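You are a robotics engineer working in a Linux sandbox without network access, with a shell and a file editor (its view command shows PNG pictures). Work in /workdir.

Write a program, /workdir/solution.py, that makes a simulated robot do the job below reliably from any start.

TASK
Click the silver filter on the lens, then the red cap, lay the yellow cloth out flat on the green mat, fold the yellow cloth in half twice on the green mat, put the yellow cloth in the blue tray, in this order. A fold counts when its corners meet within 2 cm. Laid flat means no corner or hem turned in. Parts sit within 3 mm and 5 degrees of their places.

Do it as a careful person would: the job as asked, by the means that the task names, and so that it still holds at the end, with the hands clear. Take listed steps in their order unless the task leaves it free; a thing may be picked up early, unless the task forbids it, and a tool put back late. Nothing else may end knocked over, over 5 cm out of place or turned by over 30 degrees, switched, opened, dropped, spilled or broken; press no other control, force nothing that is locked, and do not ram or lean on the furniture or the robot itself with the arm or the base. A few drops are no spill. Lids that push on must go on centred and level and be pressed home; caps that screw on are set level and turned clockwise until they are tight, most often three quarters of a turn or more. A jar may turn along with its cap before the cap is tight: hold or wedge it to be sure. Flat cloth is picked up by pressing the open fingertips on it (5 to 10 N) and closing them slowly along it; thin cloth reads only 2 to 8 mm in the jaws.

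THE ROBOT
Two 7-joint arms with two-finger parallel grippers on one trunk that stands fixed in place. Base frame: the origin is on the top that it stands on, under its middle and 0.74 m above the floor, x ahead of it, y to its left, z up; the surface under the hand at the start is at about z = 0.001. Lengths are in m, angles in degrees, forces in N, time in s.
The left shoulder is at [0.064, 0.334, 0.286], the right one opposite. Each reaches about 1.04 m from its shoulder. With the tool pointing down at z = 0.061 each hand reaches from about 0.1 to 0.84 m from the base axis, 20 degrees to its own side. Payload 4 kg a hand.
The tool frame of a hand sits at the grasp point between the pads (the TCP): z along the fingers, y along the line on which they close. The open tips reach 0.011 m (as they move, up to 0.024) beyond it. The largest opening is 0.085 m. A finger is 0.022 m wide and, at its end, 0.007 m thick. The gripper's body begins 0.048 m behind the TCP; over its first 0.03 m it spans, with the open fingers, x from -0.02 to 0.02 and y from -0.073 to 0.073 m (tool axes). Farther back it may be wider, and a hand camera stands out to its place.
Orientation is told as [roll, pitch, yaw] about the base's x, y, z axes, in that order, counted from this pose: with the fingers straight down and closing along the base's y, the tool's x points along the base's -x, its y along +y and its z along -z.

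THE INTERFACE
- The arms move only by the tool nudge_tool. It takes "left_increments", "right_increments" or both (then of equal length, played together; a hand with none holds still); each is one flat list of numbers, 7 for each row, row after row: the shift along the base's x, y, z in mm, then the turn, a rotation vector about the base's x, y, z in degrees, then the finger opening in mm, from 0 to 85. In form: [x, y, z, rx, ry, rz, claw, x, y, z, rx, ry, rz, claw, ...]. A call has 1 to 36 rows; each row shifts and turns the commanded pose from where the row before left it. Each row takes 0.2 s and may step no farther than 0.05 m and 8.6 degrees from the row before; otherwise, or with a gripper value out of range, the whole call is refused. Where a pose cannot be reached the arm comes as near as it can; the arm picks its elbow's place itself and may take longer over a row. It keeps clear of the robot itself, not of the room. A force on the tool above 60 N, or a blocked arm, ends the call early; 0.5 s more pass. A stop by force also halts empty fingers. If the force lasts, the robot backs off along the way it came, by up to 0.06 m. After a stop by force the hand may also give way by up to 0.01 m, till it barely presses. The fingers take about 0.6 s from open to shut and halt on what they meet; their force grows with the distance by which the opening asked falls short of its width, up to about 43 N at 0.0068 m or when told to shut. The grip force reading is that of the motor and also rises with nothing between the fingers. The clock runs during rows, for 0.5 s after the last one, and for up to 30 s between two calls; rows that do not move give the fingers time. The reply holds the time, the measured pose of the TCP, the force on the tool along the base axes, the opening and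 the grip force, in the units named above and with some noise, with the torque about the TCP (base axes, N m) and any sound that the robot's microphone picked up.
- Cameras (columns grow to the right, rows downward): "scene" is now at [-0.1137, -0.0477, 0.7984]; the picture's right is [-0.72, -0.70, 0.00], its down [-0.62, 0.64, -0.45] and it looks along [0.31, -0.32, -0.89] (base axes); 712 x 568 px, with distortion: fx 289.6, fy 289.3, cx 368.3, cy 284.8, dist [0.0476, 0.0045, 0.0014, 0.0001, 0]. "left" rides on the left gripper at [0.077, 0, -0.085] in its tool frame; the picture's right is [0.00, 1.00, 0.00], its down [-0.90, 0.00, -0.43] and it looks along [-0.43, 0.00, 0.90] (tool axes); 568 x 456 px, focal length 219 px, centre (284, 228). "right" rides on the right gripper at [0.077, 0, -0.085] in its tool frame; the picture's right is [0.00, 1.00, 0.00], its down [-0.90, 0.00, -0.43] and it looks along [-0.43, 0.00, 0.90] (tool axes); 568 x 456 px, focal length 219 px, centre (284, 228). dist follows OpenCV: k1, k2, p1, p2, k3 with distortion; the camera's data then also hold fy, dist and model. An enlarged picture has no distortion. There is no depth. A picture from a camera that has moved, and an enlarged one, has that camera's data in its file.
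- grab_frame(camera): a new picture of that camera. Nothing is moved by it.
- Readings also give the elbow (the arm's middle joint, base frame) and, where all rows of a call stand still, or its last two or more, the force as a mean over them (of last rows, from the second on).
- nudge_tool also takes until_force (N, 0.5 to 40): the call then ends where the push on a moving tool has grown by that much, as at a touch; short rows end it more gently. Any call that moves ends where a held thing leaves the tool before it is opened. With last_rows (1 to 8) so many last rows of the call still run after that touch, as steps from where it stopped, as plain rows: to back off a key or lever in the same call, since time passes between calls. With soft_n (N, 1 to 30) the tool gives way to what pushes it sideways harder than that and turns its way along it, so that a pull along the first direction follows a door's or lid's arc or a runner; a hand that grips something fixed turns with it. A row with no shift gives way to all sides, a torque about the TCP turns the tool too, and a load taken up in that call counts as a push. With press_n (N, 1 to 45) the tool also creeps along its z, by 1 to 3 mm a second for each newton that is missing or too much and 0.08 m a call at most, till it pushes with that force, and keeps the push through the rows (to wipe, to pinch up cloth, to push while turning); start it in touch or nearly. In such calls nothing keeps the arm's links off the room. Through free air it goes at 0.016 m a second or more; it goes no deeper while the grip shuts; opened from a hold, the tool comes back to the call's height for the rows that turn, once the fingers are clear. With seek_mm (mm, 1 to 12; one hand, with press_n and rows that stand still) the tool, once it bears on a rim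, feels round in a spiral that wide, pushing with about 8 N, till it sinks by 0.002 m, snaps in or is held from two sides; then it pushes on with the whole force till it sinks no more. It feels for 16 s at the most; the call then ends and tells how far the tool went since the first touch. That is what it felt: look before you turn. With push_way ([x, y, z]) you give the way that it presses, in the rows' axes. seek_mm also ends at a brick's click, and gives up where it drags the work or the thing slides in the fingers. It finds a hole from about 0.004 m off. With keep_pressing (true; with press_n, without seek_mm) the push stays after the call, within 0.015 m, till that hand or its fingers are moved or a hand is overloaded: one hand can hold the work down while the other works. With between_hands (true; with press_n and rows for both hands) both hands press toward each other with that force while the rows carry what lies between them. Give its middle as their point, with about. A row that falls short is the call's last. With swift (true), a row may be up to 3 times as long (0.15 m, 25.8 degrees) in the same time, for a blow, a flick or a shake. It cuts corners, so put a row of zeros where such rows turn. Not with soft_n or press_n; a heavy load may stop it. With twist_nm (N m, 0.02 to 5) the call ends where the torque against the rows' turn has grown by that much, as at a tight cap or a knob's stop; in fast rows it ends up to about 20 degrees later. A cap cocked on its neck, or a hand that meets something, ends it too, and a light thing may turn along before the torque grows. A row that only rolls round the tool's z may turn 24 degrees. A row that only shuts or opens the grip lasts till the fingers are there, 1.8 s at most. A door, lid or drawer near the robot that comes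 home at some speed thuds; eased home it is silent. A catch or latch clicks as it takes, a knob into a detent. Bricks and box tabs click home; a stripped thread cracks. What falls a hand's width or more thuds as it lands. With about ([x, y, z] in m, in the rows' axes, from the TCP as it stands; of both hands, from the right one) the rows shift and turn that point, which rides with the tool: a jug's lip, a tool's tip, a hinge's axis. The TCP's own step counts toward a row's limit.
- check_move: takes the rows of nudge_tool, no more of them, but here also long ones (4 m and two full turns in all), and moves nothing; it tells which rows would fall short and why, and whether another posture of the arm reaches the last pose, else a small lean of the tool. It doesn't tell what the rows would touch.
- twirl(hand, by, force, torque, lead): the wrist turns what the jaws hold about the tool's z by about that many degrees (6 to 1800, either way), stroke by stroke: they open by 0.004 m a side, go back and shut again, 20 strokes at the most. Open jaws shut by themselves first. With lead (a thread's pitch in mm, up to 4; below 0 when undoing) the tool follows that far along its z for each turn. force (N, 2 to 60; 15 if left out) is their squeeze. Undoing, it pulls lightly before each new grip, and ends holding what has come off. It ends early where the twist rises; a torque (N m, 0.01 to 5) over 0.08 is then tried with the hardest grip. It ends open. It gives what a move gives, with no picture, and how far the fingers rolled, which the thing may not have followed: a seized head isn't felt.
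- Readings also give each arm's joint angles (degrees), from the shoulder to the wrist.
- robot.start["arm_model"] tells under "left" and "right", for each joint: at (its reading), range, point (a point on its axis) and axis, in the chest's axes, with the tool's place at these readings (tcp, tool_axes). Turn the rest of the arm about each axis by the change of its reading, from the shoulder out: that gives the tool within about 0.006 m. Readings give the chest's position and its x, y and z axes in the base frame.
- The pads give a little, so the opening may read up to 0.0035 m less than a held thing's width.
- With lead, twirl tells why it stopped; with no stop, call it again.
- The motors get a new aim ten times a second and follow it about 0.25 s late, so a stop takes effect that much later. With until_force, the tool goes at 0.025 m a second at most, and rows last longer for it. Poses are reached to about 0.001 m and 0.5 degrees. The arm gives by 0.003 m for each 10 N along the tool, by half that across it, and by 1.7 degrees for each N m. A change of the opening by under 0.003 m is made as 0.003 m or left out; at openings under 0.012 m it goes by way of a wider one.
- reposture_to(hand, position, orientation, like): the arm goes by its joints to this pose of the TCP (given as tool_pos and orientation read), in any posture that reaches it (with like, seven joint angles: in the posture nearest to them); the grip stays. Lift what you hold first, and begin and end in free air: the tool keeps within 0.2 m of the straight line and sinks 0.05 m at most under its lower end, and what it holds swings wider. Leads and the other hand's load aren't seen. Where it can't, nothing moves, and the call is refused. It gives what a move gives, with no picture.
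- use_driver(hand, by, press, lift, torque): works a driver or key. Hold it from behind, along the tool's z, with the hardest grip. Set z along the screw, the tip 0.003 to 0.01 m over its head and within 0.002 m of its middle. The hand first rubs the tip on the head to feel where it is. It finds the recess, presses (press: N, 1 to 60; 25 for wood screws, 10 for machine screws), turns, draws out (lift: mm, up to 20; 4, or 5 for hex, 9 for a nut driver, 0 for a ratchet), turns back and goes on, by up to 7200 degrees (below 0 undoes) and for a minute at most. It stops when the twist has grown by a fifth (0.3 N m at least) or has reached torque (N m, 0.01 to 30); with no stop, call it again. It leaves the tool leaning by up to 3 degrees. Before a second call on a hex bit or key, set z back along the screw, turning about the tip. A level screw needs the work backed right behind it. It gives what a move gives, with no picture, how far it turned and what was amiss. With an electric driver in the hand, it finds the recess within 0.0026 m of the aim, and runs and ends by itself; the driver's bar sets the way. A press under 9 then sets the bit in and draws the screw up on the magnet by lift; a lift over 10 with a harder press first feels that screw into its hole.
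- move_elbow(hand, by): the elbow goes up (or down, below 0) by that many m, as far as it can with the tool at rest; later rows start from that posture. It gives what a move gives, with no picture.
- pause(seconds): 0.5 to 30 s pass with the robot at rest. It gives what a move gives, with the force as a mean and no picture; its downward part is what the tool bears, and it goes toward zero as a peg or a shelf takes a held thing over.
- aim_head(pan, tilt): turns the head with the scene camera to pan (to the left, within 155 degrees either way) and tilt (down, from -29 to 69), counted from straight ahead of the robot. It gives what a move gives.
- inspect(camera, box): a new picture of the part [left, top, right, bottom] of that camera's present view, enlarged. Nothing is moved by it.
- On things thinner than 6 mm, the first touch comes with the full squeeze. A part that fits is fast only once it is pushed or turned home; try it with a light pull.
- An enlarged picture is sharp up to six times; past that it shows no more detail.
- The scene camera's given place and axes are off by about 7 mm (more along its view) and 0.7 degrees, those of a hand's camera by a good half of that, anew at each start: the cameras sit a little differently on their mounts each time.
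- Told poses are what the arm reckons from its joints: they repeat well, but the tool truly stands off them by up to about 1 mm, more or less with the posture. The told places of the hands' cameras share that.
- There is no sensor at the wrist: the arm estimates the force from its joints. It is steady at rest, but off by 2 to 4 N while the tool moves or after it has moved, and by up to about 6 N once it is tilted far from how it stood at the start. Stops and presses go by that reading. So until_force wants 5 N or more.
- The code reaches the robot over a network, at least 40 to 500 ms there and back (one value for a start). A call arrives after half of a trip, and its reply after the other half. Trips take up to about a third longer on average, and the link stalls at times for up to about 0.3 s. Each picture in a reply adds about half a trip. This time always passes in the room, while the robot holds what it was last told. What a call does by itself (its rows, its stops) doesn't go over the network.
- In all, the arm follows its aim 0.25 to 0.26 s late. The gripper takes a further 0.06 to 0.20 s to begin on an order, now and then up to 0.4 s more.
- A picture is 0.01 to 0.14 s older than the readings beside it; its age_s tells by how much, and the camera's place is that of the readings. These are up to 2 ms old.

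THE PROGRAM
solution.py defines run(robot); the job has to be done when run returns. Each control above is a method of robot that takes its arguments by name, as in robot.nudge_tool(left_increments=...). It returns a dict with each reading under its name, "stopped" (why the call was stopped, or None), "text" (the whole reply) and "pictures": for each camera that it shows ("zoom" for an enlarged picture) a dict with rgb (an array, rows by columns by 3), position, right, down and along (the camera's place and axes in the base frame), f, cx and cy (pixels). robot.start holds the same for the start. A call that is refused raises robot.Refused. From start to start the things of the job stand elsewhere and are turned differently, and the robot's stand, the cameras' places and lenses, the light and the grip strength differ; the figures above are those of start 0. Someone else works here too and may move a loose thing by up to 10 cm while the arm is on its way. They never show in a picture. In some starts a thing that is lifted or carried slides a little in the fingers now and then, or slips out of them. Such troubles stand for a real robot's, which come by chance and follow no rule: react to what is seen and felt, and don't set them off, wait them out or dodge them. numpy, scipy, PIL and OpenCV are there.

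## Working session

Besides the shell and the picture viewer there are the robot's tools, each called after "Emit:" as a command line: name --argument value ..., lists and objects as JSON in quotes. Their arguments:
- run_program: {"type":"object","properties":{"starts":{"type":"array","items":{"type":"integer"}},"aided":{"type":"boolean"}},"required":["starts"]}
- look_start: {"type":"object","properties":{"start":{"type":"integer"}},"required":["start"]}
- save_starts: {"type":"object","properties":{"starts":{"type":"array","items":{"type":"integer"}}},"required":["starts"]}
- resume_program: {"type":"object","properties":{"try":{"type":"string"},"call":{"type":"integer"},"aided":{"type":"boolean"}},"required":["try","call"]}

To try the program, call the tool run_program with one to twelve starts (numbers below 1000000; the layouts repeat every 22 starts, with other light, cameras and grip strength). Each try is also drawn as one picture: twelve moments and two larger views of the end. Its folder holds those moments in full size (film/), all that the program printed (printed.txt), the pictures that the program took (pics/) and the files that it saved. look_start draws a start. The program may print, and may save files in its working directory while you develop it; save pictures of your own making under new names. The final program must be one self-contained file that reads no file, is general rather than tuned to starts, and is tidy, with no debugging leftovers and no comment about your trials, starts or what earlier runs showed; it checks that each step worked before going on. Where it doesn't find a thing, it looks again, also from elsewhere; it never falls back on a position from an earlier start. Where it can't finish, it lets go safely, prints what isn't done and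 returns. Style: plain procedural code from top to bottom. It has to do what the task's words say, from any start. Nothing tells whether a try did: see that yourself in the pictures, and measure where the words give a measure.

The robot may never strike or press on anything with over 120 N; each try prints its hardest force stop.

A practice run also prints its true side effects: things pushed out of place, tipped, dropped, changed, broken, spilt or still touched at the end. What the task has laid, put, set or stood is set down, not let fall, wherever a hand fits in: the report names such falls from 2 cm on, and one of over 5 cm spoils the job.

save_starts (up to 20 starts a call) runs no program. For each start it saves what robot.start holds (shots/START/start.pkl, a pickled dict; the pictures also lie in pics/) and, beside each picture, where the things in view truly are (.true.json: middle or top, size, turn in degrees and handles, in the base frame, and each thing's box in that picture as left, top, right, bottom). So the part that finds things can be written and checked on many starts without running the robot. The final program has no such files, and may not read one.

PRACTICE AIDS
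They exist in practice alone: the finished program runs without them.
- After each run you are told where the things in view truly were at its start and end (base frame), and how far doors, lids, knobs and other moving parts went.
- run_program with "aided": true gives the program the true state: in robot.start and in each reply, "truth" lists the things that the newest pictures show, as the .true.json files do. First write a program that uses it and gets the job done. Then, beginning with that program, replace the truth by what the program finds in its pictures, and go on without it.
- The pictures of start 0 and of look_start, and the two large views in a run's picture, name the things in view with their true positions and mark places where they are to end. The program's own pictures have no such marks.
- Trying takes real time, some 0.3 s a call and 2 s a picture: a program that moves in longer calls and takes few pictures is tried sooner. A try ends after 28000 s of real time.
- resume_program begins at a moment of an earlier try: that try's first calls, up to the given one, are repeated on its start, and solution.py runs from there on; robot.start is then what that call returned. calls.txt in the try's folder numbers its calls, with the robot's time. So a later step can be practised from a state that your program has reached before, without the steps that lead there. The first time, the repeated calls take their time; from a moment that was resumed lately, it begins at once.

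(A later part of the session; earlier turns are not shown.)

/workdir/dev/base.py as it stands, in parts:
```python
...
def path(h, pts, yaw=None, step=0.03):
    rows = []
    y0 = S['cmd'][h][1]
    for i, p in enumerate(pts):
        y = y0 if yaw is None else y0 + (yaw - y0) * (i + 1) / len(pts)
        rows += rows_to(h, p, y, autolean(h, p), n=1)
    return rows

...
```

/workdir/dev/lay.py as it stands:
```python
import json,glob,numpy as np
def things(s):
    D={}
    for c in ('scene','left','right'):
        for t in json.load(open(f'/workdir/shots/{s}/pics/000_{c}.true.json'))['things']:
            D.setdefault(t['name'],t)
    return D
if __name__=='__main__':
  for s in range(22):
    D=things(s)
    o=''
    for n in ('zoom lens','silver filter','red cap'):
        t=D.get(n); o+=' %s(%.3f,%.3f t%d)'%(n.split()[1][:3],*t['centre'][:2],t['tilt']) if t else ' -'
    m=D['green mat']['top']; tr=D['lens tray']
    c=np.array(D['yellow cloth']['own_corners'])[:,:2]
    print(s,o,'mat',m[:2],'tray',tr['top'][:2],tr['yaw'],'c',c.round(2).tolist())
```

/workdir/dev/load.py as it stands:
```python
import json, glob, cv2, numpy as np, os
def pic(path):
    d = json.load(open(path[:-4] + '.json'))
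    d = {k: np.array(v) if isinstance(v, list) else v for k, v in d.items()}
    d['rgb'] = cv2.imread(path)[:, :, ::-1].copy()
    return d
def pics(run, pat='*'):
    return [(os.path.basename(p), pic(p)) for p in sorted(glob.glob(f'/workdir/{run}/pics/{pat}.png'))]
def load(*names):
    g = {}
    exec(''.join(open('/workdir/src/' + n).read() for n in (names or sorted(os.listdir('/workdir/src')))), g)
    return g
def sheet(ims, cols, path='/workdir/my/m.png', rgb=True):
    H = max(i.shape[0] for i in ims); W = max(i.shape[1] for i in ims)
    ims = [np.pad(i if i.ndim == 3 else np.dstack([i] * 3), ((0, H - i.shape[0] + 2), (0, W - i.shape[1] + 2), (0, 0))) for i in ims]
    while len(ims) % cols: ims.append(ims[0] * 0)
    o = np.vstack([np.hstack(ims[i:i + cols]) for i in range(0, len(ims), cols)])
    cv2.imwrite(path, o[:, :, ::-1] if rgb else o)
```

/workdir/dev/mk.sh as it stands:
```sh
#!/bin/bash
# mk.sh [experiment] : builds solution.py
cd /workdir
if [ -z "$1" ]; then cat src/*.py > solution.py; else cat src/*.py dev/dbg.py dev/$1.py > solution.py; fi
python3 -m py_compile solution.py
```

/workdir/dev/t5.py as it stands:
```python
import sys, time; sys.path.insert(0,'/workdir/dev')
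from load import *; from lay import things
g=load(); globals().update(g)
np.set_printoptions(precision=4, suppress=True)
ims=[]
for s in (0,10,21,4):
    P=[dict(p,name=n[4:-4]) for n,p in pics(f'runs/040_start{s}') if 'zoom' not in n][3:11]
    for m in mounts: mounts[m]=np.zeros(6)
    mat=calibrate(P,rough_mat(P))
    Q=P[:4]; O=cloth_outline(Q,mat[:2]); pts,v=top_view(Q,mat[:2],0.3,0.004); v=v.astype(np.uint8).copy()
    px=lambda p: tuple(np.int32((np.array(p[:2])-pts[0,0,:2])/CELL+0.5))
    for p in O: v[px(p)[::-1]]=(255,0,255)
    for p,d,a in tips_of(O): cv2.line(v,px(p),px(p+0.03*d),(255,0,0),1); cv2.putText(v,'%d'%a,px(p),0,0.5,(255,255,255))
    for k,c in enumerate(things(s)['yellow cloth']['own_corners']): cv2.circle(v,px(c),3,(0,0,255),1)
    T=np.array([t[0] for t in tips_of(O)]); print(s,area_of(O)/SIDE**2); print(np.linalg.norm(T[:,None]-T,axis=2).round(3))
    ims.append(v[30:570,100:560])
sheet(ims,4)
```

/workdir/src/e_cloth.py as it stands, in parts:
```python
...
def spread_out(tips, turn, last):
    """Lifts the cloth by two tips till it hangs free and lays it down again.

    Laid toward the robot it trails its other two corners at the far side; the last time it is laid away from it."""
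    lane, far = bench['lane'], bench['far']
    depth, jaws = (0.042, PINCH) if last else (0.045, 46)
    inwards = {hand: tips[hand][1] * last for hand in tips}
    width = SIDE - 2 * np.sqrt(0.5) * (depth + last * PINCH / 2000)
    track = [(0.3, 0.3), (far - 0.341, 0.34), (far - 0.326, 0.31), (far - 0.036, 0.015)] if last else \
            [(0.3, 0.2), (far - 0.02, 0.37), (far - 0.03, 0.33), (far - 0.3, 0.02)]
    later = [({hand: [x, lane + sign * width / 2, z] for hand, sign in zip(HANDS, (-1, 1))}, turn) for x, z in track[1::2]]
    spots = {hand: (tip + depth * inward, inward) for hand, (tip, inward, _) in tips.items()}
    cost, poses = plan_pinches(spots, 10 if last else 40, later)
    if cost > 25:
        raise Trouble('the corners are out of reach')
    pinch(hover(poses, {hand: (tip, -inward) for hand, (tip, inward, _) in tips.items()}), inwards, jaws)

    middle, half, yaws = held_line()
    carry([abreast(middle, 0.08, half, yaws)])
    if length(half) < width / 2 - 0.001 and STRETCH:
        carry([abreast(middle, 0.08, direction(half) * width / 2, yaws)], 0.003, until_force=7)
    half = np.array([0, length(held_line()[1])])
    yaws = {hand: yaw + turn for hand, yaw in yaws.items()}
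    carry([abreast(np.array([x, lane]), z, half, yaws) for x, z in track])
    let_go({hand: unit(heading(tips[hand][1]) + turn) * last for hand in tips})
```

```bash
cd /workdir && cat dev/base.py; for f in e4 e5 e16 e17 e18 e22; do echo "#### $f"; cat dev/$f.py; done
```

```text
import numpy as np, cv2, time, pickle
from scipy.spatial.transform import Rotation as Rot
np.set_printoptions(precision=4, suppress=True, linewidth=160)

DOWN = np.diag([-1.0, 1.0, -1.0])
BASE = {'left': np.array([0.06, 0.33]), 'right': np.array([0.06, -0.33])}
S = {}

def rot(yaw, lean=(0, 0)):
    """lean: horizontal vector (deg), the way the fingers point"""
    return (Rot.from_rotvec([lean[1], -lean[0], 0], degrees=True) * Rot.from_euler('z', yaw, degrees=True)).as_matrix() @ DOWN

def state(h):
    r = S['r']
    p = np.array(r[h + '_tool_pos'])
    R = Rot.from_euler('xyz', r[h + '_orientation'], degrees=True).as_matrix() @ DOWN
    z = R[:, 2]
    a = np.degrees(np.arccos(np.clip(-z[2], -1, 1)))
    lean = z[:2] / max(np.linalg.norm(z[:2]), 1e-9) * a
    Y = rot(0, lean).T @ R
    yaw = np.degrees(np.arctan2(Y[0, 1], Y[1, 1]))
    w = p - 0.31 * z
    az = np.degrees(np.arctan2(w[1] - BASE[h][1], w[0] - BASE[h][0]))
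    j7 = r[h + '_joint angles'][6]
    guess = az + 180 + (j7 if h == 'right' else -j7)
    yaw += 360 * np.round((guess - yaw) / 360)
    return p, yaw, lean

def note(r):
    if 'left_tool_pos' in r:
        S['r'] = r
        S['cmd'] = {h: state(h) for h in BASE}
    return r

def init(robot):
    S['robot'] = robot
    if 'left_tool_pos' in robot.start:
        note(robot.start)
    else:
        note(robot.pause(seconds=0.5))
    S['grip'] = {h: min(85.0, 1000 * S['r'][h + '_gripper_width']) for h in BASE}
    for h in BASE:
        if S['r'][h + '_grip_force'] > 10: S['grip'][h] = 0.0

def rows_to(h, p=None, yaw=None, lean=None, grip=None, step=0.04, turn=8.0, n=None):
    p0, y0, l0 = S['cmd'][h]
    p = p0 if p is None else np.array(p, float)
    yaw = y0 if yaw is None else yaw
    lean = l0 if lean is None else np.array(lean, float)
    g = S['grip'][h] if grip is None else grip
    if n is None:
        n = max(1, int(np.ceil(np.linalg.norm(p - p0) / step)), int(np.ceil(np.hypot(yaw - y0, 1.2 * np.linalg.norm(lean - l0)) / turn)))
    rows = []
    R = rot(y0, l0)
    for i in range(1, n + 1):
        R1 = rot(y0 + (yaw - y0) * i / n, l0 + (lean - l0) * i / n)
        rows.append(list((p - p0) * 1000 / n) + list(Rot.from_matrix(R1 @ R.T).as_rotvec(degrees=True)) + [g])
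        R = R1
    S['cmd'][h] = (p, yaw, lean)
    S['grip'][h] = g
    return rows

def play(left=None, right=None, **kw):
    n = max(len(left or []), len(right or []))
    r = None
    for i in range(0, n, 36):
        a = {}
        for h, rows in (('left', left), ('right', right)):
            if rows:
                rows = rows + [[0] * 6 + [rows[-1][6]]] * (n - len(rows))
                a[h + '_increments'] = [float(v) for row in rows[i:i + 36] for v in row]
        r = note(S['robot'].nudge_tool(**a, **kw))
        extra = [l for l in r['text'].split('\n') if not l.startswith(('time', 'left_', 'right_', 'chest', 'head', 'left joints', 'right joints'))]
        if extra and 'as much as was asked' not in extra[0]: print('   !', r['time'], extra)
        if r['stopped']:
            break
    return r

def go(h, p=None, yaw=None, lean=None, grip=None, step=0.04, turn=8.0, n=None, **kw):
    return play(**{h: rows_to(h, p, yaw, lean, grip, step, turn, n)}, **kw)

def say(h, tag=''):
    r = S['r']
    p, yaw, lean = state(h)
    print(tag, 't', r['time'], h, p, 'yaw %.1f' % yaw, lean.round(1), 'F', r[h + '_force'], 'w', r[h + '_gripper_width'], r[h + '_grip_force'], 'q', r[h + '_joint angles'])

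def truth(r, name='yellow cloth'):
    for t in r.get('truth', []):
        if t['name'] == name:
            return t

def snap(cam, target=None, mag=1.0):
    robot = S['robot']
    if target is None:
        r = robot.grab_frame(camera=cam)
    else:
        if cam == 'scene':
            P = S.get('scene') or robot.grab_frame(camera='scene')['pictures']['scene']
            S['scene'] = P
            d = np.array(target) - P['position']
            W, H = 712, 568
            u = P['cx'] + P['f'] * (d @ P['right']) / (d @ P['along'])
            v = P['cy'] + P['f'] * (d @ P['down']) / (d @ P['along'])
        else:
            p, yaw, lean = state(cam)
            R = rot(yaw, lean)
            d = R.T @ (np.array(target) - p) - [0.077, 0, -0.085]
            W, H = 568, 456
            z = d @ [-0.43, 0, 0.90]
            u = 284 + 219 * d[1] / z
            v = 228 + 219 * (d @ [-0.9, 0, -0.43]) / z
        w, hh = W / mag, H / mag
        u = np.clip(u - w / 2, 0, W - w); v = np.clip(v - hh / 2, 0, H - hh)
        r = robot.inspect(camera=cam, box=[int(u), int(v), int(u + w), int(v + hh)])
    t = truth(r)
    if t: print('   cloth', t['own_corners'], t['lies_open'], 'top', t['top_z'])
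    S['T'] = t or S.get('T')
    return r

def touch(h, force=6.0, depth=0.04):
    p = S['cmd'][h][0]
    return go(h, p - [0, 0, depth], step=0.004, until_force=force)

def pinch(h, press=7.0, n=8):
    g0 = S['grip'][h]
    rows = [[0] * 6 + [g0]] * 2 + [[0] * 6 + [g0 * (1 - (i + 1) / n)] for i in range(n)] + [[0] * 6 + [0]] * 2
    S['grip'][h] = 0.0
    return play(**{h: rows}, press_n=press, push_way=[0, 0, -1])

def unit(a):
    return np.array([np.cos(np.radians(a)), np.sin(np.radians(a))])

def autolean(h, p, lo=0.275, hi=0.70):
    d = np.array(p[:2]) - BASE[h]
    r = np.linalg.norm(d)
    for a in sorted(range(-50, 61), key=abs):
        w = np.hypot(r - 0.31 * np.sin(np.radians(a)), p[2] + 0.31 * np.cos(np.radians(a)) - 0.286)
        if lo <= w <= hi and r - 0.31 * np.sin(np.radians(a)) > 0.2:
            return a * d / r
    return 60 * d / r

def path(h, pts, yaw=None, step=0.03):
    rows = []
    y0 = S['cmd'][h][1]
    for i, p in enumerate(pts):
        y = y0 if yaw is None else y0 + (yaw - y0) * (i + 1) / len(pts)
        rows += rows_to(h, p, y, autolean(h, p), n=1)
    return rows

def line(a, b, n):
    return [np.array(a) + (np.array(b) - np.array(a)) * (i + 1) / n for i in range(n)]

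def unpinch(h, to=30, press=4.0, n=4):
    rows = [[0] * 6 + [0]] * 2 + [[0] * 6 + [to * (i + 1) / n] for i in range(n)] + [[0] * 6 + [to]]
    S['grip'][h] = to
    return play(**{h: rows}, press_n=press, push_way=[0, 0, -1])

def overview(h='right', c=(0.3, -0.4)):
    p = np.array([c[0] - 0.1, c[1], 0.36])
    go(h, S['cmd'][h][0] * [1, 1, 0] + [0, 0, max(0.12, S['cmd'][h][0][2])])
    go(h, p, 180 if h == 'right' else 180, [-10, 0], grip=85)
    return snap(h, [c[0], c[1], 0], 1.3)

TIP = 0.024
def wrist_dist(h, tip, yaw, lean):
    w = np.array(tip) - 0.334 * rot(yaw, lean)[:, 2]
    return np.linalg.norm(w - [*BASE[h], 0.286]), np.linalg.norm(w[:2] - BASE[h])

def planelean(h, tip, yaw, lo=0.27, hi=0.71):
    for a in sorted(range(-45, 46), key=abs):
        d, r = wrist_dist(h, tip, yaw, a * unit(yaw))
        if lo <= d <= hi and r > 0.2:
            return a * unit(yaw)
    print('no lean', h, tip, yaw)
    return autolean(h, tip)

def tcp(tip, yaw, lean):
    return np.array(tip) - TIP * rot(yaw, lean)[:, 2]

def tip_of(h):
    p, yaw, lean = S['cmd'][h]
    return p + TIP * rot(yaw, lean)[:, 2]

def trows(h, tip, yaw=None, lean=None, **kw):
    yaw = S['cmd'][h][1] if yaw is None else yaw
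    lean = S['cmd'][h][2] if lean is None else np.array(lean, float)
    return rows_to(h, tcp(tip, yaw, lean), yaw, lean, **kw)

def tgo(h, tip, yaw=None, lean=None, **kw):
    return play(**{h: trows(h, tip, yaw, lean, **kw)})

def tpath(h, pts, yaw=None, lean=None):
    rows = []
    _, y0, l0 = S['cmd'][h]
    yaw = y0 if yaw is None else yaw
    lean = autolean(h, pts[-1]) if lean is None else np.array(lean)
    for i, p in enumerate(pts):
        f = (i + 1) / len(pts)
        rows += trows(h, p, y0 + (yaw - y0) * f, l0 + (lean - l0) * f, n=1)
    return rows

def grab(items, op=34, press=9.0, n=5, pics=True):
    rows = {}
    for h, (xy, yaw) in items.items():
        lean = planelean(h, [*xy, 0.003], yaw)
        t = tip_of(h)
        rows[h] = (trows(h, [t[0], t[1], 0.09]) if t[2] < 0.08 else []) + trows(h, [*xy, 0.09], yaw, lean, grip=op)
    play(**rows)
    play(**{h: trows(h, [*xy, 0.02]) for h, (xy, yaw) in items.items()})
    for h in items:
        for k in range(3):
            touch(h); pinch(h, press, n=n); say(h, 'pinch')
            if S['r'][h + '_gripper_width'] > 0.001: break
            unpinch(h, op); go(h, S['cmd'][h][0] + [0, 0, 0.012])
        if pics: snap(h, S['cmd'][h][0], 2.5)

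def release(hs, op=34, pics=True, press=4.0):
    for h in hs:
        touch(h); unpinch(h, op, press); say(h, 'unpinch')
        go(h, S['cmd'][h][0] + [0, 0, 0.08])
        if pics: snap(h, S['cmd'][h][0] * [1, 1, 0], 2.5)

def pinch3(h, inward=None, press=9.0, n=4):
    g0 = S['grip'][h]
    v = np.zeros(2) if inward is None else unit(inward)
    gs = [g0 - (g0 - 12) * (i + 1) / n for i in range(n)] + [0]
    rows = [[0] * 6 + [g0]] * 2
    last = g0
    for g in gs:
        rows.append([*(v * (last - g) / 2), 0, 0, 0, 0, g]); last = g
    rows += [[0] * 7]
    S['grip'][h] = 0.0
    return play(**{h: rows}, press_n=press, push_way=[0, 0, -1])

def unpinch3(h, inward=None, to=34, press=4.0, n=4):
    v = np.zeros(2) if inward is None else unit(inward)
    gs = [12] + [12 + (to - 12) * (i + 1) / n for i in range(n)]
    rows = [[0] * 7] * 2
    last = 0
    for g in gs:
        rows.append([*(v * (last - g) / 2), 0, 0, 0, 0, g]); last = g
    rows += [[0] * 6 + [to]]
    S['grip'][h] = to
    return play(**{h: rows}, press_n=press, push_way=[0, 0, -1])

def grab(items, op=34, press=9.0, pics=True):
    rows = {}
    for h, (xy, yaw, inward) in items.items():
        lean = planelean(h, [*xy, 0.003], yaw)
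        t = tip_of(h)
        rows[h] = (trows(h, [t[0], t[1], 0.09]) if t[2] < 0.08 else []) + trows(h, [*xy, 0.09], yaw, lean, grip=op)
    play(**rows)
    play(**{h: trows(h, [*v[0], 0.016]) for h, v in items.items()})
    for h, (xy, yaw, inward) in items.items():
        for k in range(3):
            touch(h); pinch3(h, inward, press); say(h, 'pinch'); print('   M', S['r'][h + '_moment'])
            if pics: snap(h, S['cmd'][h][0], 2.5)
            if S['r'][h + '_gripper_width'] > 0.001: break
            unpinch3(h, inward, op); go(h, S['cmd'][h][0] + [0, 0, 0.012])
        else:
            raise SystemExit

def release(items, op=34, pics=True, press=4.0):
    for h, inward in items.items():
        touch(h); unpinch3(h, inward, op, press); say(h, 'unpinch')
        go(h, S['cmd'][h][0] + [0, 0, 0.08])
        if pics: snap(h, S['cmd'][h][0] * [1, 1, 0], 2.5)

def overview(h='right', c=(0.3, -0.4)):
    p = np.array([c[0], c[1] + 0.04, 0.36])
    go(h, S['cmd'][h][0] * [1, 1, 0] + [0, 0, max(0.12, S['cmd'][h][0][2])])
    go(h, p, 90, [0, -20], grip=85)
    return snap(h, [c[0], c[1], 0], 1.6)


def corners():
    r = S['robot'].grab_frame(camera='scene')
    t = truth(r)
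    print('   cloth', t['own_corners'], t['lies_open'], 'top', t['top_z'])
    return np.array(t['own_corners'])[:, :2]

def ang(v):
    return np.degrees(np.arctan2(v[1], v[0]))

def arc(a, b, top, n, z1=0.014):
    a = np.array(a, float); b = np.array(b, float)
    out = []
    for i in range(1, n + 1):
        s = i / n
        p = a + (b - a) * s
        p[2] = a[2] + (z1 - a[2]) * s + top * min(1, 1.15 * (1 - abs(2 * s - 1)))
        out.append(p)
    return out

def grab2(items, op=34, press=9.0, n=4):
    rows = {}
    for h, (xy, yaw, inward) in items.items():
        lean = planelean(h, [*xy, 0.003], yaw)
        t = tip_of(h)
        rows[h] = (trows(h, [t[0], t[1], 0.09]) if t[2] < 0.08 else []) + trows(h, [*xy, 0.09], yaw, lean, grip=op)
    play(**rows)
    play(**{h: trows(h, [*v[0], 0.012]) for h, v in items.items()})
    play(**{h: trows(h, [*v[0], 0.004], n=2) for h, v in items.items()})
    rows = {}
    for h, (xy, yaw, inward) in items.items():
        v = np.zeros(2) if inward is None else unit(inward)
        gs = [op - (op - 12) * (i + 1) / n for i in range(n)] + [0]
        rows[h] = [[0] * 6 + [op]] * 4
        last = op
        for g in gs:
            rows[h].append([*(v * (last - g) / 2), 0, 0, 0, 0, g]); last = g
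        rows[h] += [[0] * 7]
        S['grip'][h] = 0.0
    play(**rows, press_n=press, push_way=[0, 0, -1])
    for h in items: say(h, 'pinch')

def ext(w):
    return 24 + 57 * (np.sqrt(1 - ((w / 2 - 5.86) / 57) ** 2) - 0.9947)

def close_rows(op, inward, dg=7):
    v = np.zeros(2) if inward is None else unit(inward)
    n = int(np.ceil((op - 12) / dg))
    gs = [op - (op - 12) * (i + 1) / n for i in range(n)] + [0]
    rows = [[0] * 6 + [op]] * 4
    last = op
    for g in gs:
        rows.append([*(v * (last - g) / 2), ext(g) - ext(last), 0, 0, 0, g]); last = g
    return rows + [[0] * 7]

def grab2(items, op=34, press=9.0):
    rows = {}
    for h, (xy, yaw, inward) in items.items():
        lean = planelean(h, [*xy, 0.003], yaw)
        t = tip_of(h)
        rows[h] = (trows(h, [t[0], t[1], 0.09]) if t[2] < 0.08 else []) + trows(h, [*xy, 0.09], yaw, lean, grip=op)
    play(**rows)
    dz = (ext(op) - 24) / 1000
    play(**{h: trows(h, [*v[0], 0.016 + dz]) for h, v in items.items()})
    play(**{h: trows(h, [*v[0], 0.004 + dz], n=2) for h, v in items.items()})
    rows = {}
    for h, (xy, yaw, inward) in items.items():
        rows[h] = close_rows(op, inward)
        S['grip'][h] = 0.0
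    play(**rows, press_n=press, push_way=[0, 0, -1])
    for h in items: say(h, 'pinch')

def sweep_rows(h, out, to=30, by=0.03, z=0.007):
    """open with the rear finger still, then sweep outward"""
    t = tip_of(h); v = np.array([*unit(out), 0])
    rows = trows(h, t + v * 0.003, grip=12, n=1) + trows(h, t + v * to / 2000, grip=to, n=2)
    rows += trows(h, [*(t + v * (to / 2000 + by))[:2], z], n=4)
    rows += trows(h, tip_of(h) + [0, 0, 0.07], n=3)
    return rows

def gaps(pairs):
    t = truth(S['robot'].grab_frame(camera='scene')); C = np.array(t['own_corners'])
    print('GAPS', [((C[i] - C[j]) * 1000).round().tolist() for i, j in pairs], t['lies_open'], t['top_z'])

def open_rows(op, inward, dg=7):
    v = np.zeros(2) if inward is None else unit(inward)
    n = int(np.ceil((op - 12) / dg))
    gs = [12] + [12 + (op - 12) * (i + 1) / n for i in range(n)]
    rows = [[0] * 7] * 3
    last = 0
    for g in gs:
        rows.append([*(v * (last - g) / 2), ext(g) - ext(last), 0, 0, 0, g]); last = g
    return rows + [[0] * 6 + [op]]

def release2(items, op=40, press=4.0):
    rows = {h: open_rows(op, inward) for h, inward in items.items()}
    for h in items: S['grip'][h] = op
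    play(**rows, press_n=press, push_way=[0, 0, -1])
    for h in items: say(h, 'unpinch')
    play(**{h: trows(h, tip_of(h) + [0, 0, 0.08]) for h in items})

def both(R, L, yr=None, yl=None, lr=(0, 0), ll=(0, 0)):
    return play(right=tpath('right', R, yr, lr), left=tpath('left', L, yl, ll))

def poly(a, pts, step=0.016):
    out = []
    a = np.array(a, float)
    for b in pts:
        out += line(a, b, max(1, int(np.ceil(np.linalg.norm(np.array(b) - a) / step)))); a = np.array(b, float)
    return out

def carry(pts, step=0.016, **kw):
    pr, pl = tip_of('right'), tip_of('left')
    m = (pr + pl) / 2
    P = poly(m, pts, step)
    return both([p + pr - m for p in P], [p + pl - m for p in P], **kw)

def lean_for(h, tip, lo=0.275, hi=0.715):
    d = np.array(tip[:2]) - BASE[h]
    r = np.linalg.norm(d)
    a = np.radians(sorted(np.arange(-50, 60, 0.5), key=abs))
    out = r - 0.334 * np.sin(a)
    w = np.hypot(out, tip[2] + 0.334 * np.cos(a) - 0.286)
    ok = (w >= lo) & (w <= hi) & (out > 0.2)
    return np.degrees(a[np.argmax(ok)] if ok.any() else a[-1]) * d / r

def W(h, tip, yaw=None, lean=None):
    return np.array([*tip, S['cmd'][h][1] if yaw is None else yaw, *(lean_for(h, tip) if lean is None else lean)], float)

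def move(ways, step=0.04, turn=8.0, grip=None, **kw):
    rows = {h: [] for h in ways}
    for k in range(len(next(iter(ways.values())))):
        n = 1
        for h in ways:
            p0, y0, l0 = S['cmd'][h]; w = ways[h][k]
            far = max(np.linalg.norm(tcp(w[:3], w[3], w[4:]) - p0), 1e-9)
            n = max(n, int(np.ceil(far / step)), int(np.ceil(np.hypot(w[3] - y0, 1.2 * np.linalg.norm(w[4:] - l0)) / turn)))
        for h in ways:
            w = ways[h][k]
            rows[h] += trows(h, w[:3], w[3], w[4:], n=n, grip=grip)
    return play(**rows, **kw)

def carry(pts, step=0.016, yaws=(None, None), extra=None):
    pr, pl = tip_of('right'), tip_of('left')
    m = (pr + pl) / 2
    P = poly(m, pts, 0.06)
    return move({'right': [W('right', p + pr - m, yaws[0]) for p in P], 'left': [W('left', p + pl - m, yaws[1]) for p in P]}, step)

def check(ways):
    save = (dict(S['cmd']), dict(S['grip']))
    rows = {h: [] for h in ways}
    for k in range(len(next(iter(ways.values())))):
        n = max(max(1, int(np.ceil(abs(ways[h][k][3] - S['cmd'][h][1]) / 60))) for h in ways)
        for h in ways:
            w = ways[h][k]
            rows[h] += trows(h, w[:3], w[3], w[4:], n=n, grip=34)
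    S['cmd'], S['grip'] = save
    t = S['robot'].check_move(**{h + '_increments': [float(v) for r in rows[h] for v in r] for h in rows})['text']
    return 'OK' if 'fall short' not in t else t.replace('hand would fall short', '').replace('the arm would meet', '').replace('\n', ' | ')[:150]

def lean_along(h, tip, way, lo=0.27, hi=0.715):
    for a in sorted(np.arange(-55, 55.1, 0.5), key=abs):
        d, r = wrist_dist(h, tip, 0, a * np.array(way))
        if lo <= d <= hi: return a * np.array(way)
    return lean_for(h, tip)

def fold(A, B, yaws, u, lift_at, lift, targets, m=0.042, d=0.029, side=(0.013, 0.013), pics=True, op=34):
    a = ang(u); v = (B - A) / np.linalg.norm(B - A); U = np.array([*u, 0])
    grab2({'right': (A + (d - op / 2000) * u + side[0] * v, yaws[0], a), 'left': (B + (d - op / 2000) * u - side[1] * v, yaws[1], a)}, op=op)
    corners()
    pr, pl = tip_of('right'), tip_of('left')
    half = (pl - pr) / 2 * [1, 1, 0]
    def pair(ms, step=0.016):
        ms = poly((tip_of('right') + tip_of('left')) / 2, ms, 0.06)
        r = move({'right': [W('right', p - half) for p in ms], 'left': [W('left', p + half, None, lean_along('left', p + half, [0, -1])) for p in ms]}, step)
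        if r['stopped']: raise SystemExit
    pair([[*lift_at, lift]], 0.02)
    if pics: snap('scene', [0.4, -0.37, 0.1], 2.2)
    TA, TB = targets()
    mid = np.array([*(TA + TB) / 2, 0])
    pair([mid - 0.195 * U + [0, 0, 0.12]], 0.02)
    TA, TB = targets()
    v = (TB - TA) / np.linalg.norm(TB - TA)
    mid = np.array([*((TA + TB) / 2 + v * (side[0] - side[1]) / 2), 0])
    half = np.array([*v, 0]) * np.linalg.norm(half)
    pair([mid - (m + 0.1) * U + [0, 0, 0.11], mid - m * U + [0, 0, 0.011]])
    say('right'); say('left')
    if pics: snap('scene', [0.35, -0.37, 0.0], 2.5)
    T = {h: tip_of(h) for h in BASE}
    rows = {}
    for h in BASE:
        e = T[h] + U * 0.047 + [0, 0, 0.002]
        rows[h] = trows(h, T[h] + U * 0.004, grip=12, n=1) + trows(h, T[h] + U * 0.015 + [0, 0, 0.002], grip=30, n=2) + trows(h, e, n=4) + trows(h, e + [0, 0, 0.06], n=3)
    play(**rows)
    if pics: snap('right', T['right'] + 0.04 * U, 2); snap('left', T['left'] + 0.04 * U, 2)

def sil():
    t = truth(S['robot'].grab_frame(camera='scene'))
    return np.array(t['corners'])[:, :2]

def nearest(P, q):
    return P[np.argmin(np.linalg.norm(P - q, axis=1))]

def grab3(h, P, yaw, inward, op=34, press=10, tilt=6, base=None):
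    lean = (planelean(h, [*P, 0.003], yaw) if base is None else np.array(base)) + tilt * unit(inward)
    move({h: [W(h, [*P, 0.09], yaw, lean)]}, grip=op)
    dz = (ext(op) - 24) / 1000
    play(**{h: trows(h, [*P, 0.018 + dz])})
    play(**{h: trows(h, [*P, 0.005 + dz], n=2)})
    S['grip'][h] = 0.0
    play(**{h: close_rows(op, inward)}, press_n=press, push_way=[0, 0, -1])
    say(h, 'pinch')
#### e4
def run(robot):
    init(robot)
    T = truth(robot.start)
    C = np.array(T['own_corners'])
    grab({'right': (C[0, :2] + 0.045 * unit(-12), 105), 'left': (C[3, :2] + 0.03 * unit(-140), 130)})
    pr, pl = tip_of('right'), tip_of('left')
    d = np.linalg.norm(pr - pl) + 0.02; print('d', d)
    y = -0.37
    ar, al = np.array([0.30, y - d / 2, 0.2]), np.array([0.30, y + d / 2, 0.2])
    play(right=tpath('right', line(pr, ar, 12), 105 + 57), left=tpath('left', line(pl, al, 12), 130 + 74))
    br, bl = np.array([0.45, y - d / 2, 0.37]), np.array([0.45, y + d / 2, 0.37])
    play(right=tpath('right', line(ar, br, 10)), left=tpath('left', line(al, bl, 10)))
    say('left'); say('right')
    snap('scene', [0.45, y, 0.2], 2.5)
    cr, cl = np.array([0.16, y - d / 2, 0.02]), np.array([0.16, y + d / 2, 0.02])
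    play(right=tpath('right', line(br, cr, 24), None, planelean('right', cr, 162)), left=tpath('left', line(bl, cl, 24)))
    say('left'); say('right')
    snap('scene', [0.3, y, 0.0], 2.5)
    release(['right', 'left'])
    go('left', [0.3, 0, 0.25])
    overview()
#### e5
def run(robot):
    init(robot)
    C = np.array(truth(robot.grab_frame(camera='right'))['own_corners'])
    grab({'right': (C[1, :2] + 0.042 * unit(137), 137 + 90, 137), 'left': (C[2, :2] + 0.042 * unit(-135), -135 + 270, -135)})
    pr, pl = tip_of('right'), tip_of('left')
    d = np.linalg.norm(pr - pl) - 0.002; print('d', d)
    y = -0.37
    ar, al = np.array([0.30, y - d / 2, 0.3]), np.array([0.30, y + d / 2, 0.3])
    play(right=tpath('right', line(pr, ar, 14), 225, [0, 10]), left=tpath('left', line(pl, al, 14), 135, [0, -10]))
    br, bl = np.array([0.135, y - d / 2, 0.34]), np.array([0.135, y + d / 2, 0.34])
    play(right=tpath('right', line(ar, br, 10), None, [0, 20]), left=tpath('left', line(al, bl, 10), None, [0, -20]))
    say('left'); say('right')
    snap('scene', [0.2, y, 0.2], 1.7)
    cr, cl = np.array([0.44, y - d / 2, 0.015]), np.array([0.44, y + d / 2, 0.015])
    mr, ml = np.array([0.15, y - d / 2, 0.31]), np.array([0.15, y + d / 2, 0.31])
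    play(right=tpath('right', line(br, mr, 3) + line(mr, cr, 24), None, [0, 0]), left=tpath('left', line(bl, ml, 3) + line(ml, cl, 24), None, [0, 0]))
    say('left'); say('right')
    snap('scene', [0.3, y, 0.0], 2.5)
    release({'right': 135, 'left': -135})
    go('left', [0.3, 0, 0.25])
    overview(c=(0.3, -0.37))
#### e16
def run(robot):
    init(robot)
    C = corners()
    u = -(C[1] + C[2] - C[0] - C[3]); u /= np.linalg.norm(u); a = ang(u) % 360
    fold(C[1], C[2], (a - 90, a - 90), u, [0.47, (C[1, 1] + C[2, 1]) / 2], 0.235, lambda: corners()[[0, 3]])
    gaps([(1, 0), (2, 3)])
    C = corners(); Q = sil(); print(Q)
    KL, KR = (C[2] + C[3]) / 2, (C[0] + C[1]) / 2
    FL, FR = nearest(Q, KL + [0.175, 0]), nearest(Q, KR + [0.175, 0])
    u = KR + FR - KL - FL; u /= np.linalg.norm(u); a = ang(u) % 360
    def targets():
        C = corners(); K = (C[0] + C[1]) / 2
        return K, K + FL - KL
    fold(KL, FL, (a - 90, a - 270), u, (KL + FL) / 2 + [0.005, 0], 0.245, targets, side=(0.013, 0.01))
    go('left', [0.4, -0.1, 0.25])
    overview(c=(0.33, -0.33))
    gaps([(1, 0), (2, 3), (3, 0), (2, 1)])
#### e17
def fold2(A, B, yaws, yaws_end, u, lift_at, lift, targets, m=0.042, d=0.029, side=(0.013, 0.013), op=34):
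    a = ang(u); v = (B - A) / np.linalg.norm(B - A); U = np.array([*u, 0])
    PA, PB = A + (d - op / 2000) * u + side[0] * v, B + (d - op / 2000) * u - side[1] * v
    move({'right': [W('right', [0.3, -0.45, 0.14], 200), W('right', [*PA, 0.12], yaws[0])], 'left': [W('left', [0.45, -0.1, 0.14], 120), W('left', [*(PB + [0, 0.12]), 0.12], yaws[1])]})
    say('right'); say('left')
    grab2({'right': (PA, yaws[0], a), 'left': (PB, yaws[1], a)}, op=op)
    corners()
    snap('right', [*A, 0], 2); snap('left', [*B, 0], 2)
    pr, pl = tip_of('right'), tip_of('left')
    half = (pl - pr) / 2 * [1, 1, 0]
    def pair(ms, step=0.016, yw=(None, None)):
        ms = poly((tip_of('right') + tip_of('left')) / 2, ms, 0.06)
        y0 = S['cmd']['right'][1]; y1 = y0 if yw[0] is None else yw[0]
        r = move({'right': [W('right', p - half, y0 + (y1 - y0) * (i + 1) / len(ms), [0, 0]) for i, p in enumerate(ms)], 'left': [W('left', p + half, None, lean_along('left', p + half, [0, -1])) for p in ms]}, step)
        say('right'); say('left')
        if r['stopped']: raise SystemExit
    pair([[*lift_at, lift]], 0.02)
    snap('scene', [0.4, -0.3, 0.1], 2.2)
    TA, TB = targets()
    mid = np.array([*(TA + TB) / 2, 0])
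    pair([mid - 0.17 * U + [0, 0, 0.14]], 0.02)
    TA, TB = targets()
    v = (TB - TA) / np.linalg.norm(TB - TA)
    mid = np.array([*((TA + TB) / 2 + v * (side[0] - side[1]) / 2), 0])
    half = np.array([*v, 0]) * np.linalg.norm(half)
    pair([mid - (m + 0.1) * U + [0, 0, 0.115], mid - m * U + [0, 0, 0.016]], yw=yaws_end)
    snap('scene', [0.35, -0.3, 0.0], 2.5)
    corners()
    T = {h: tip_of(h) for h in BASE}
    rows = {}
    for h in BASE:
        e = T[h] + U * 0.047 + [0, 0, 0.0]
        le = lean_along('left', e, [0, -1]) if h == 'left' else None
        rows[h] = trows(h, T[h] + U * 0.004, grip=12, n=1) + trows(h, T[h] + U * 0.015 + [0, 0, 0.002], grip=30, n=2) + trows(h, e, None, le, n=4) + trows(h, e + [0, 0, 0.06], n=3)
    play(**rows)
    say('right'); say('left')
    snap('right', T['right'] + 0.04 * U, 2); snap('left', T['left'] + 0.04 * U, 2)

def run(robot):
    init(robot)
    C = corners(); Q = sil(); print(Q)
    KL, KR = (C[2] + C[3]) / 2, (C[0] + C[1]) / 2
    FL, FR = nearest(Q, KL + [0.175, 0]), nearest(Q, KR + [0.175, 0])
    u = KR + FR - KL - FL; u /= np.linalg.norm(u); a = ang(u) % 360
    def targets():
        C = corners(); K = (C[0] + C[1]) / 2
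        return K, K + FL - KL
    fold2(KL, FL, (a + 90, a - 90), (345, None), u, (KL + FL) / 2 + [0.005, 0.01], 0.245, targets, side=(0.013, 0.01))
    go('left', [0.4, -0.1, 0.25])
    overview(c=(0.33, -0.33))
    gaps([(1, 0), (2, 3), (3, 0), (2, 1)])
#### e18
def run(robot):
    init(robot)
    S['grip'] = {h: 0.0 for h in BASE}
    C = corners()
    U = np.array([0, -1.0, 0])
    T = {h: tip_of(h) for h in BASE}
    rows = {}
    for h in BASE:
        e = (T[h] + U * 0.055) * [1, 1, 0] + [0, 0, ZS]
        le = lean_along('left', e, [0, -1]) if h == 'left' else None
        rows[h] = trows(h, T[h] + U * 0.004, grip=12, n=1) + trows(h, T[h] + U * 0.012, grip=24, n=2) + trows(h, e, None, le, n=5) + trows(h, e + [0, 0, 0.06], n=3)
    play(**rows)
    snap('right', T['right'] + 0.04 * U, 2); snap('left', T['left'] + 0.04 * U, 2)
    gaps([(1, 0), (2, 3), (3, 0), (2, 1)])
ZS = 0.011
#### e22
def run(robot):
    init(robot)
    C = corners()
    K = C.mean(0)
    go('left', [0.4, -0.1, 0.2]); go('left', [0.4, 0.2, 0.3])
    op = 44
    P = K + [0.02, 0.036 - op / 2000]
    move({'right': [W('right', [0.33, -0.45, 0.14], 250), W('right', [*P, 0.12], YAW)]})
    grab3('right', P, YAW, 90, op=op, press=12, tilt=5, base=[0, 0])
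    snap('scene', [*P, 0], 6); snap('right', [*P, 0], 2)
    t = tip_of('right')
    T = np.array([0.14, -0.83]); E = T + t[:2] - K - [0.088, 0.092]
    move({'right': [W('right', [t[0], t[1] - 0.03, 0.03]), W('right', [t[0] + 0.005, t[1] - 0.15, 0.045], YAW + 40), W('right', [*(E + [0.22, 0.25]), 0.055], YAW + 25)]}, 0.02)
    snap('scene', [0.3, -0.55, 0.0], 3)
    move({'right': [W('right', [*(E + [0.16, 0.17]), 0.055], YAW + 5), W('right', [*(E + [0.05, 0.05]), 0.05], YAW - 3)]}, 0.02)
    snap('right', [*T, 0], 1.3)
    move({'right': [W('right', [*E, 0.012])]}, 0.012)
    snap('right', [*T, 0], 1.3)
    say('right')
    release2({'right': 90}, op=op)
    go('right', [0.14, -0.78, 0.3], 90, [0, -20], grip=85)
    snap('right', [*T, 0], 2)
    gaps([(1, 0), (2, 3), (3, 0), (2, 1)])
YAW = 180
```

```bash
cd /workdir && python3 dev/lay.py; python3 dev/t5.py; python3 -c "
import sys; sys.path.insert(0,'dev')
from lay import things
import json
print(json.dumps(things(0)['yellow cloth']))"
```

```text
0  len(0.356,-0.072 t0) fil(0.258,-0.094 t0) cap(0.036,-0.140 t3) mat [0.228, -0.43] tray [0.14, -0.83] -93.0 c [[0.08, -0.45], [0.16, -0.63], [0.35, -0.38], [0.37, -0.28]]
1  len(0.279,-0.128 t0) fil(0.104,-0.129 t0) cap(0.191,-0.051 t0) mat [0.228, -0.43] tray [0.116, -0.829] -92.0 c [[0.04, -0.46], [0.14, -0.63], [0.29, -0.35], [0.31, -0.25]]
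2  len(0.224,-0.127 t0) fil(0.352,-0.070 t0) cap(0.133,-0.030 t0) mat [0.228, -0.43] tray [0.195, -0.834] -86.0 c [[0.06, -0.48], [0.18, -0.63], [0.3, -0.33], [0.3, -0.23]]
3  len(0.227,-0.059 t0) fil(0.128,-0.099 t0) cap(0.020,-0.126 t0) mat [0.228, -0.43] tray [0.145, -0.835] -87.0 c [[0.1, -0.55], [0.24, -0.68], [0.32, -0.38], [0.31, -0.28]]
4  len(0.031,-0.120 t0) fil(0.328,-0.086 t0) cap(0.101,-0.037 t0) mat [0.228, -0.43] tray [0.108, -0.834] -89.0 c [[0.16, -0.56], [0.33, -0.66], [0.34, -0.34], [0.3, -0.25]]
5  len(0.299,-0.083 t0) fil(0.148,-0.071 t0) cap(0.052,-0.103 t0) mat [0.228, -0.43] tray [0.142, -0.843] -88.0 c [[0.14, -0.51], [0.32, -0.6], [0.3, -0.28], [0.26, -0.19]]
6  len(0.150,-0.025 t0) fil(0.165,-0.125 t0) cap(0.010,-0.111 t0) mat [0.228, -0.43] tray [0.104, -0.839] -91.0 c [[0.05, -0.47], [0.19, -0.61], [0.28, -0.31], [0.27, -0.21]]
7  len(0.348,-0.041 t0) fil(0.174,-0.042 t0) cap(0.083,-0.083 t0) mat [0.228, -0.38] tray [0.158, -0.793] -89.0 c [[0.12, -0.52], [0.3, -0.6], [0.27, -0.29], [0.23, -0.19]]
8  len(0.320,-0.108 t0) fil(0.175,-0.077 t0) cap(0.033,-0.103 t0) mat [0.228, -0.43] tray [0.244, -0.833] -88.0 c [[0.09, -0.48], [0.2, -0.64], [0.34, -0.36], [0.35, -0.25]]
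9  len(0.220,-0.100 t0) fil(0.315,-0.089 t0) cap(0.056,-0.096 t0) mat [0.228, -0.43] tray [0.137, -0.838] -89.0 c [[0.06, -0.55], [0.21, -0.68], [0.28, -0.37], [0.26, -0.27]]
10  len(0.255,-0.070 t0) fil(0.011,-0.098 t3) cap(0.167,0.002 t0) mat [0.228, -0.38] tray [0.137, -0.777] -89.0 c [[0.1, -0.44], [0.24, -0.57], [0.32, -0.27], [0.31, -0.16]]
11  len(0.290,-0.135 t0) fil(0.143,-0.120 t0) cap(0.167,0.017 t0) mat [0.228, -0.43] tray [0.16, -0.837] -90.0 c [[0.06, -0.53], [0.21, -0.66], [0.28, -0.36], [0.27, -0.25]]
12  len(0.211,-0.022 t0) fil(0.109,0.015 t0) cap(0.030,-0.094 t3) mat [0.228, -0.38] tray [0.116, -0.776] -92.0 c [[0.1, -0.43], [0.24, -0.58], [0.33, -0.28], [0.33, -0.18]]
13  len(0.218,-0.102 t0) fil(0.383,-0.082 t0) cap(0.118,-0.020 t0) mat [0.228, -0.43] tray [0.142, -0.832] -95.0 c [[0.11, -0.52], [0.27, -0.63], [0.31, -0.32], [0.28, -0.22]]
14  len(0.224,-0.127 t0) fil(0.390,-0.061 t0) cap(0.077,-0.094 t0) mat [0.228, -0.43] tray [0.168, -0.824] -90.0 c [[0.1, -0.51], [0.26, -0.64], [0.31, -0.33], [0.29, -0.22]]
15  len(0.247,-0.045 t3) fil(0.051,0.086 t0) cap(0.146,0.046 t0) mat [0.228, -0.33] tray [0.156, -0.736] -89.0 c [[0.11, -0.4], [0.23, -0.57], [0.37, -0.29], [0.38, -0.18]]
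16  len(0.327,-0.115 t0) fil(0.238,-0.057 t0) cap(0.063,-0.083 t0) mat [0.228, -0.43] tray [0.14, -0.829] -87.0 c [[0.06, -0.53], [0.2, -0.67], [0.29, -0.37], [0.28, -0.27]]
17  len(0.316,-0.112 t0) fil(0.220,-0.070 t0) cap(0.136,-0.069 t0) mat [0.228, -0.43] tray [0.256, -0.835] -85.0 c [[0.1, -0.44], [0.2, -0.62], [0.36, -0.35], [0.38, -0.25]]
18  len(0.270,0.001 t0) fil(0.131,0.046 t0) cap(0.123,-0.033 t0) mat [0.228, -0.33] tray [0.137, -0.74] -87.0 c [[0.16, -0.43], [0.35, -0.51], [0.32, -0.2], [0.27, -0.1]]
19  len(0.258,-0.101 t0) fil(0.188,-0.049 t0) cap(0.019,-0.102 t0) mat [0.228, -0.43] tray [0.148, -0.835] -90.0 c [[0.1, -0.49], [0.24, -0.63], [0.33, -0.33], [0.32, -0.22]]
20  len(0.355,-0.100 t0) fil(0.073,-0.121 t0) cap(0.182,-0.106 t0) mat [0.228, -0.43] tray [0.13, -0.835] -88.0 c [[0.1, -0.48], [0.19, -0.66], [0.37, -0.4], [0.4, -0.3]]
21  len(0.221,-0.414 t0) fil(0.351,-0.466 t0) cap(0.262,-0.517 t0) mat [0.172, -0.07] tray [0.306, 0.344] 88.0 c [[0.24, 0.06], [0.05, 0.13], [0.1, -0.18], [0.16, -0.27]]
0 0.44254713167741
[[0.    0.346 0.417 0.409 0.203 0.101]
 [0.346 0.    0.094 0.135 0.322 0.342]
 [0.417 0.094 0.    0.065 0.349 0.394]
 [0.409 0.135 0.065 0.    0.31  0.37 ]
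 [0.203 0.322 0.349 0.31  0.    0.107]
 [0.101 0.342 0.394 0.37  0.107 0.   ]]
10 0.435551265177669
[[0.    0.338 0.41  0.408 0.203 0.1  ]
 [0.338 0.    0.094 0.141 0.316 0.335]
 [0.41  0.094 0.    0.069 0.344 0.388]
 [0.408 0.141 0.069 0.    0.309 0.369]
 [0.203 0.316 0.344 0.309 0.    0.108]
 [0.1   0.335 0.388 0.369 0.108 0.   ]]
21 0.45501441905172346
[[0.    0.319 0.377 0.415 0.139 0.065]
 [0.319 0.    0.104 0.197 0.325 0.347]
 [0.377 0.104 0.    0.098 0.344 0.39 ]
 [0.415 0.197 0.098 0.    0.348 0.413]
 [0.139 0.325 0.344 0.348 0.    0.09 ]
 [0.065 0.347 0.39  0.413 0.09  0.   ]]
4 0.42487430817393274
[[0.    0.348 0.409 0.408 0.199 0.098]
 [0.348 0.    0.082 0.131 0.32  0.342]
 [0.409 0.082 0.    0.066 0.342 0.386]
 [0.408 0.131 0.066 0.    0.309 0.37 ]
 [0.199 0.32  0.342 0.309 0.    0.106]
 [0.098 0.342 0.386 0.37  0.106 0.   ]]
{"name": "yellow cloth", "centre": [0.236, -0.431, 0.012], "corners": [[0.076, -0.447, 0.014], [0.157, -0.63, 0.003], [0.38, -0.371, 0.015], [0.313, -0.251, 0.016]], "top_z": 0.03, "own_corners": [[0.076, -0.447, 0.014], [0.157, -0.63, 0.003], [0.346, -0.377, 0.003], [0.374, -0.277, 0.01]], "lies_open": 0.43, "box": [307, 229, 429, 270]}
```

View /workdir/my/m.png

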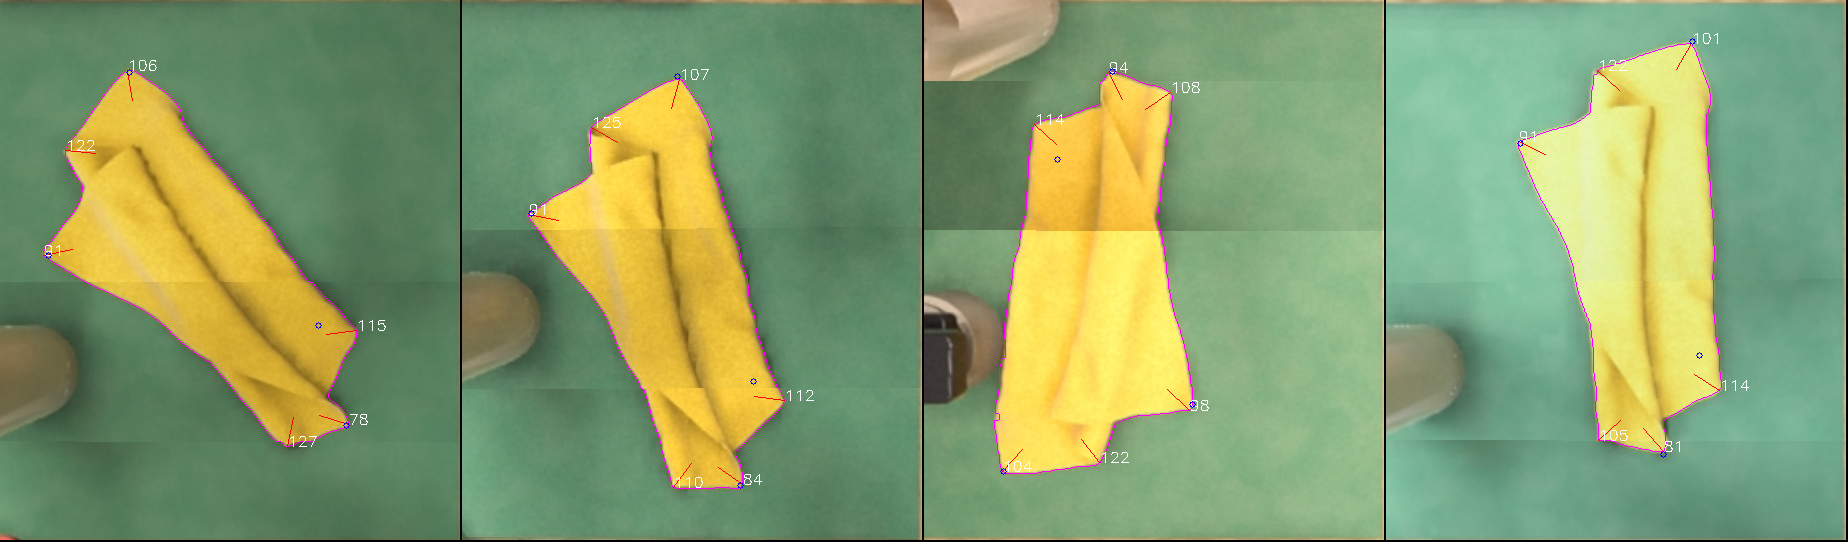

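```bash
cd /workdir && sed -i '/if k == 0: P = /d' dev/q3.py && sed -i 's/ and STRETCH//' src/e_cloth.py && sed -i '/^STRETCH/d' dev/q3.py && dev/mk.sh q3
```

```text
(no output)
```

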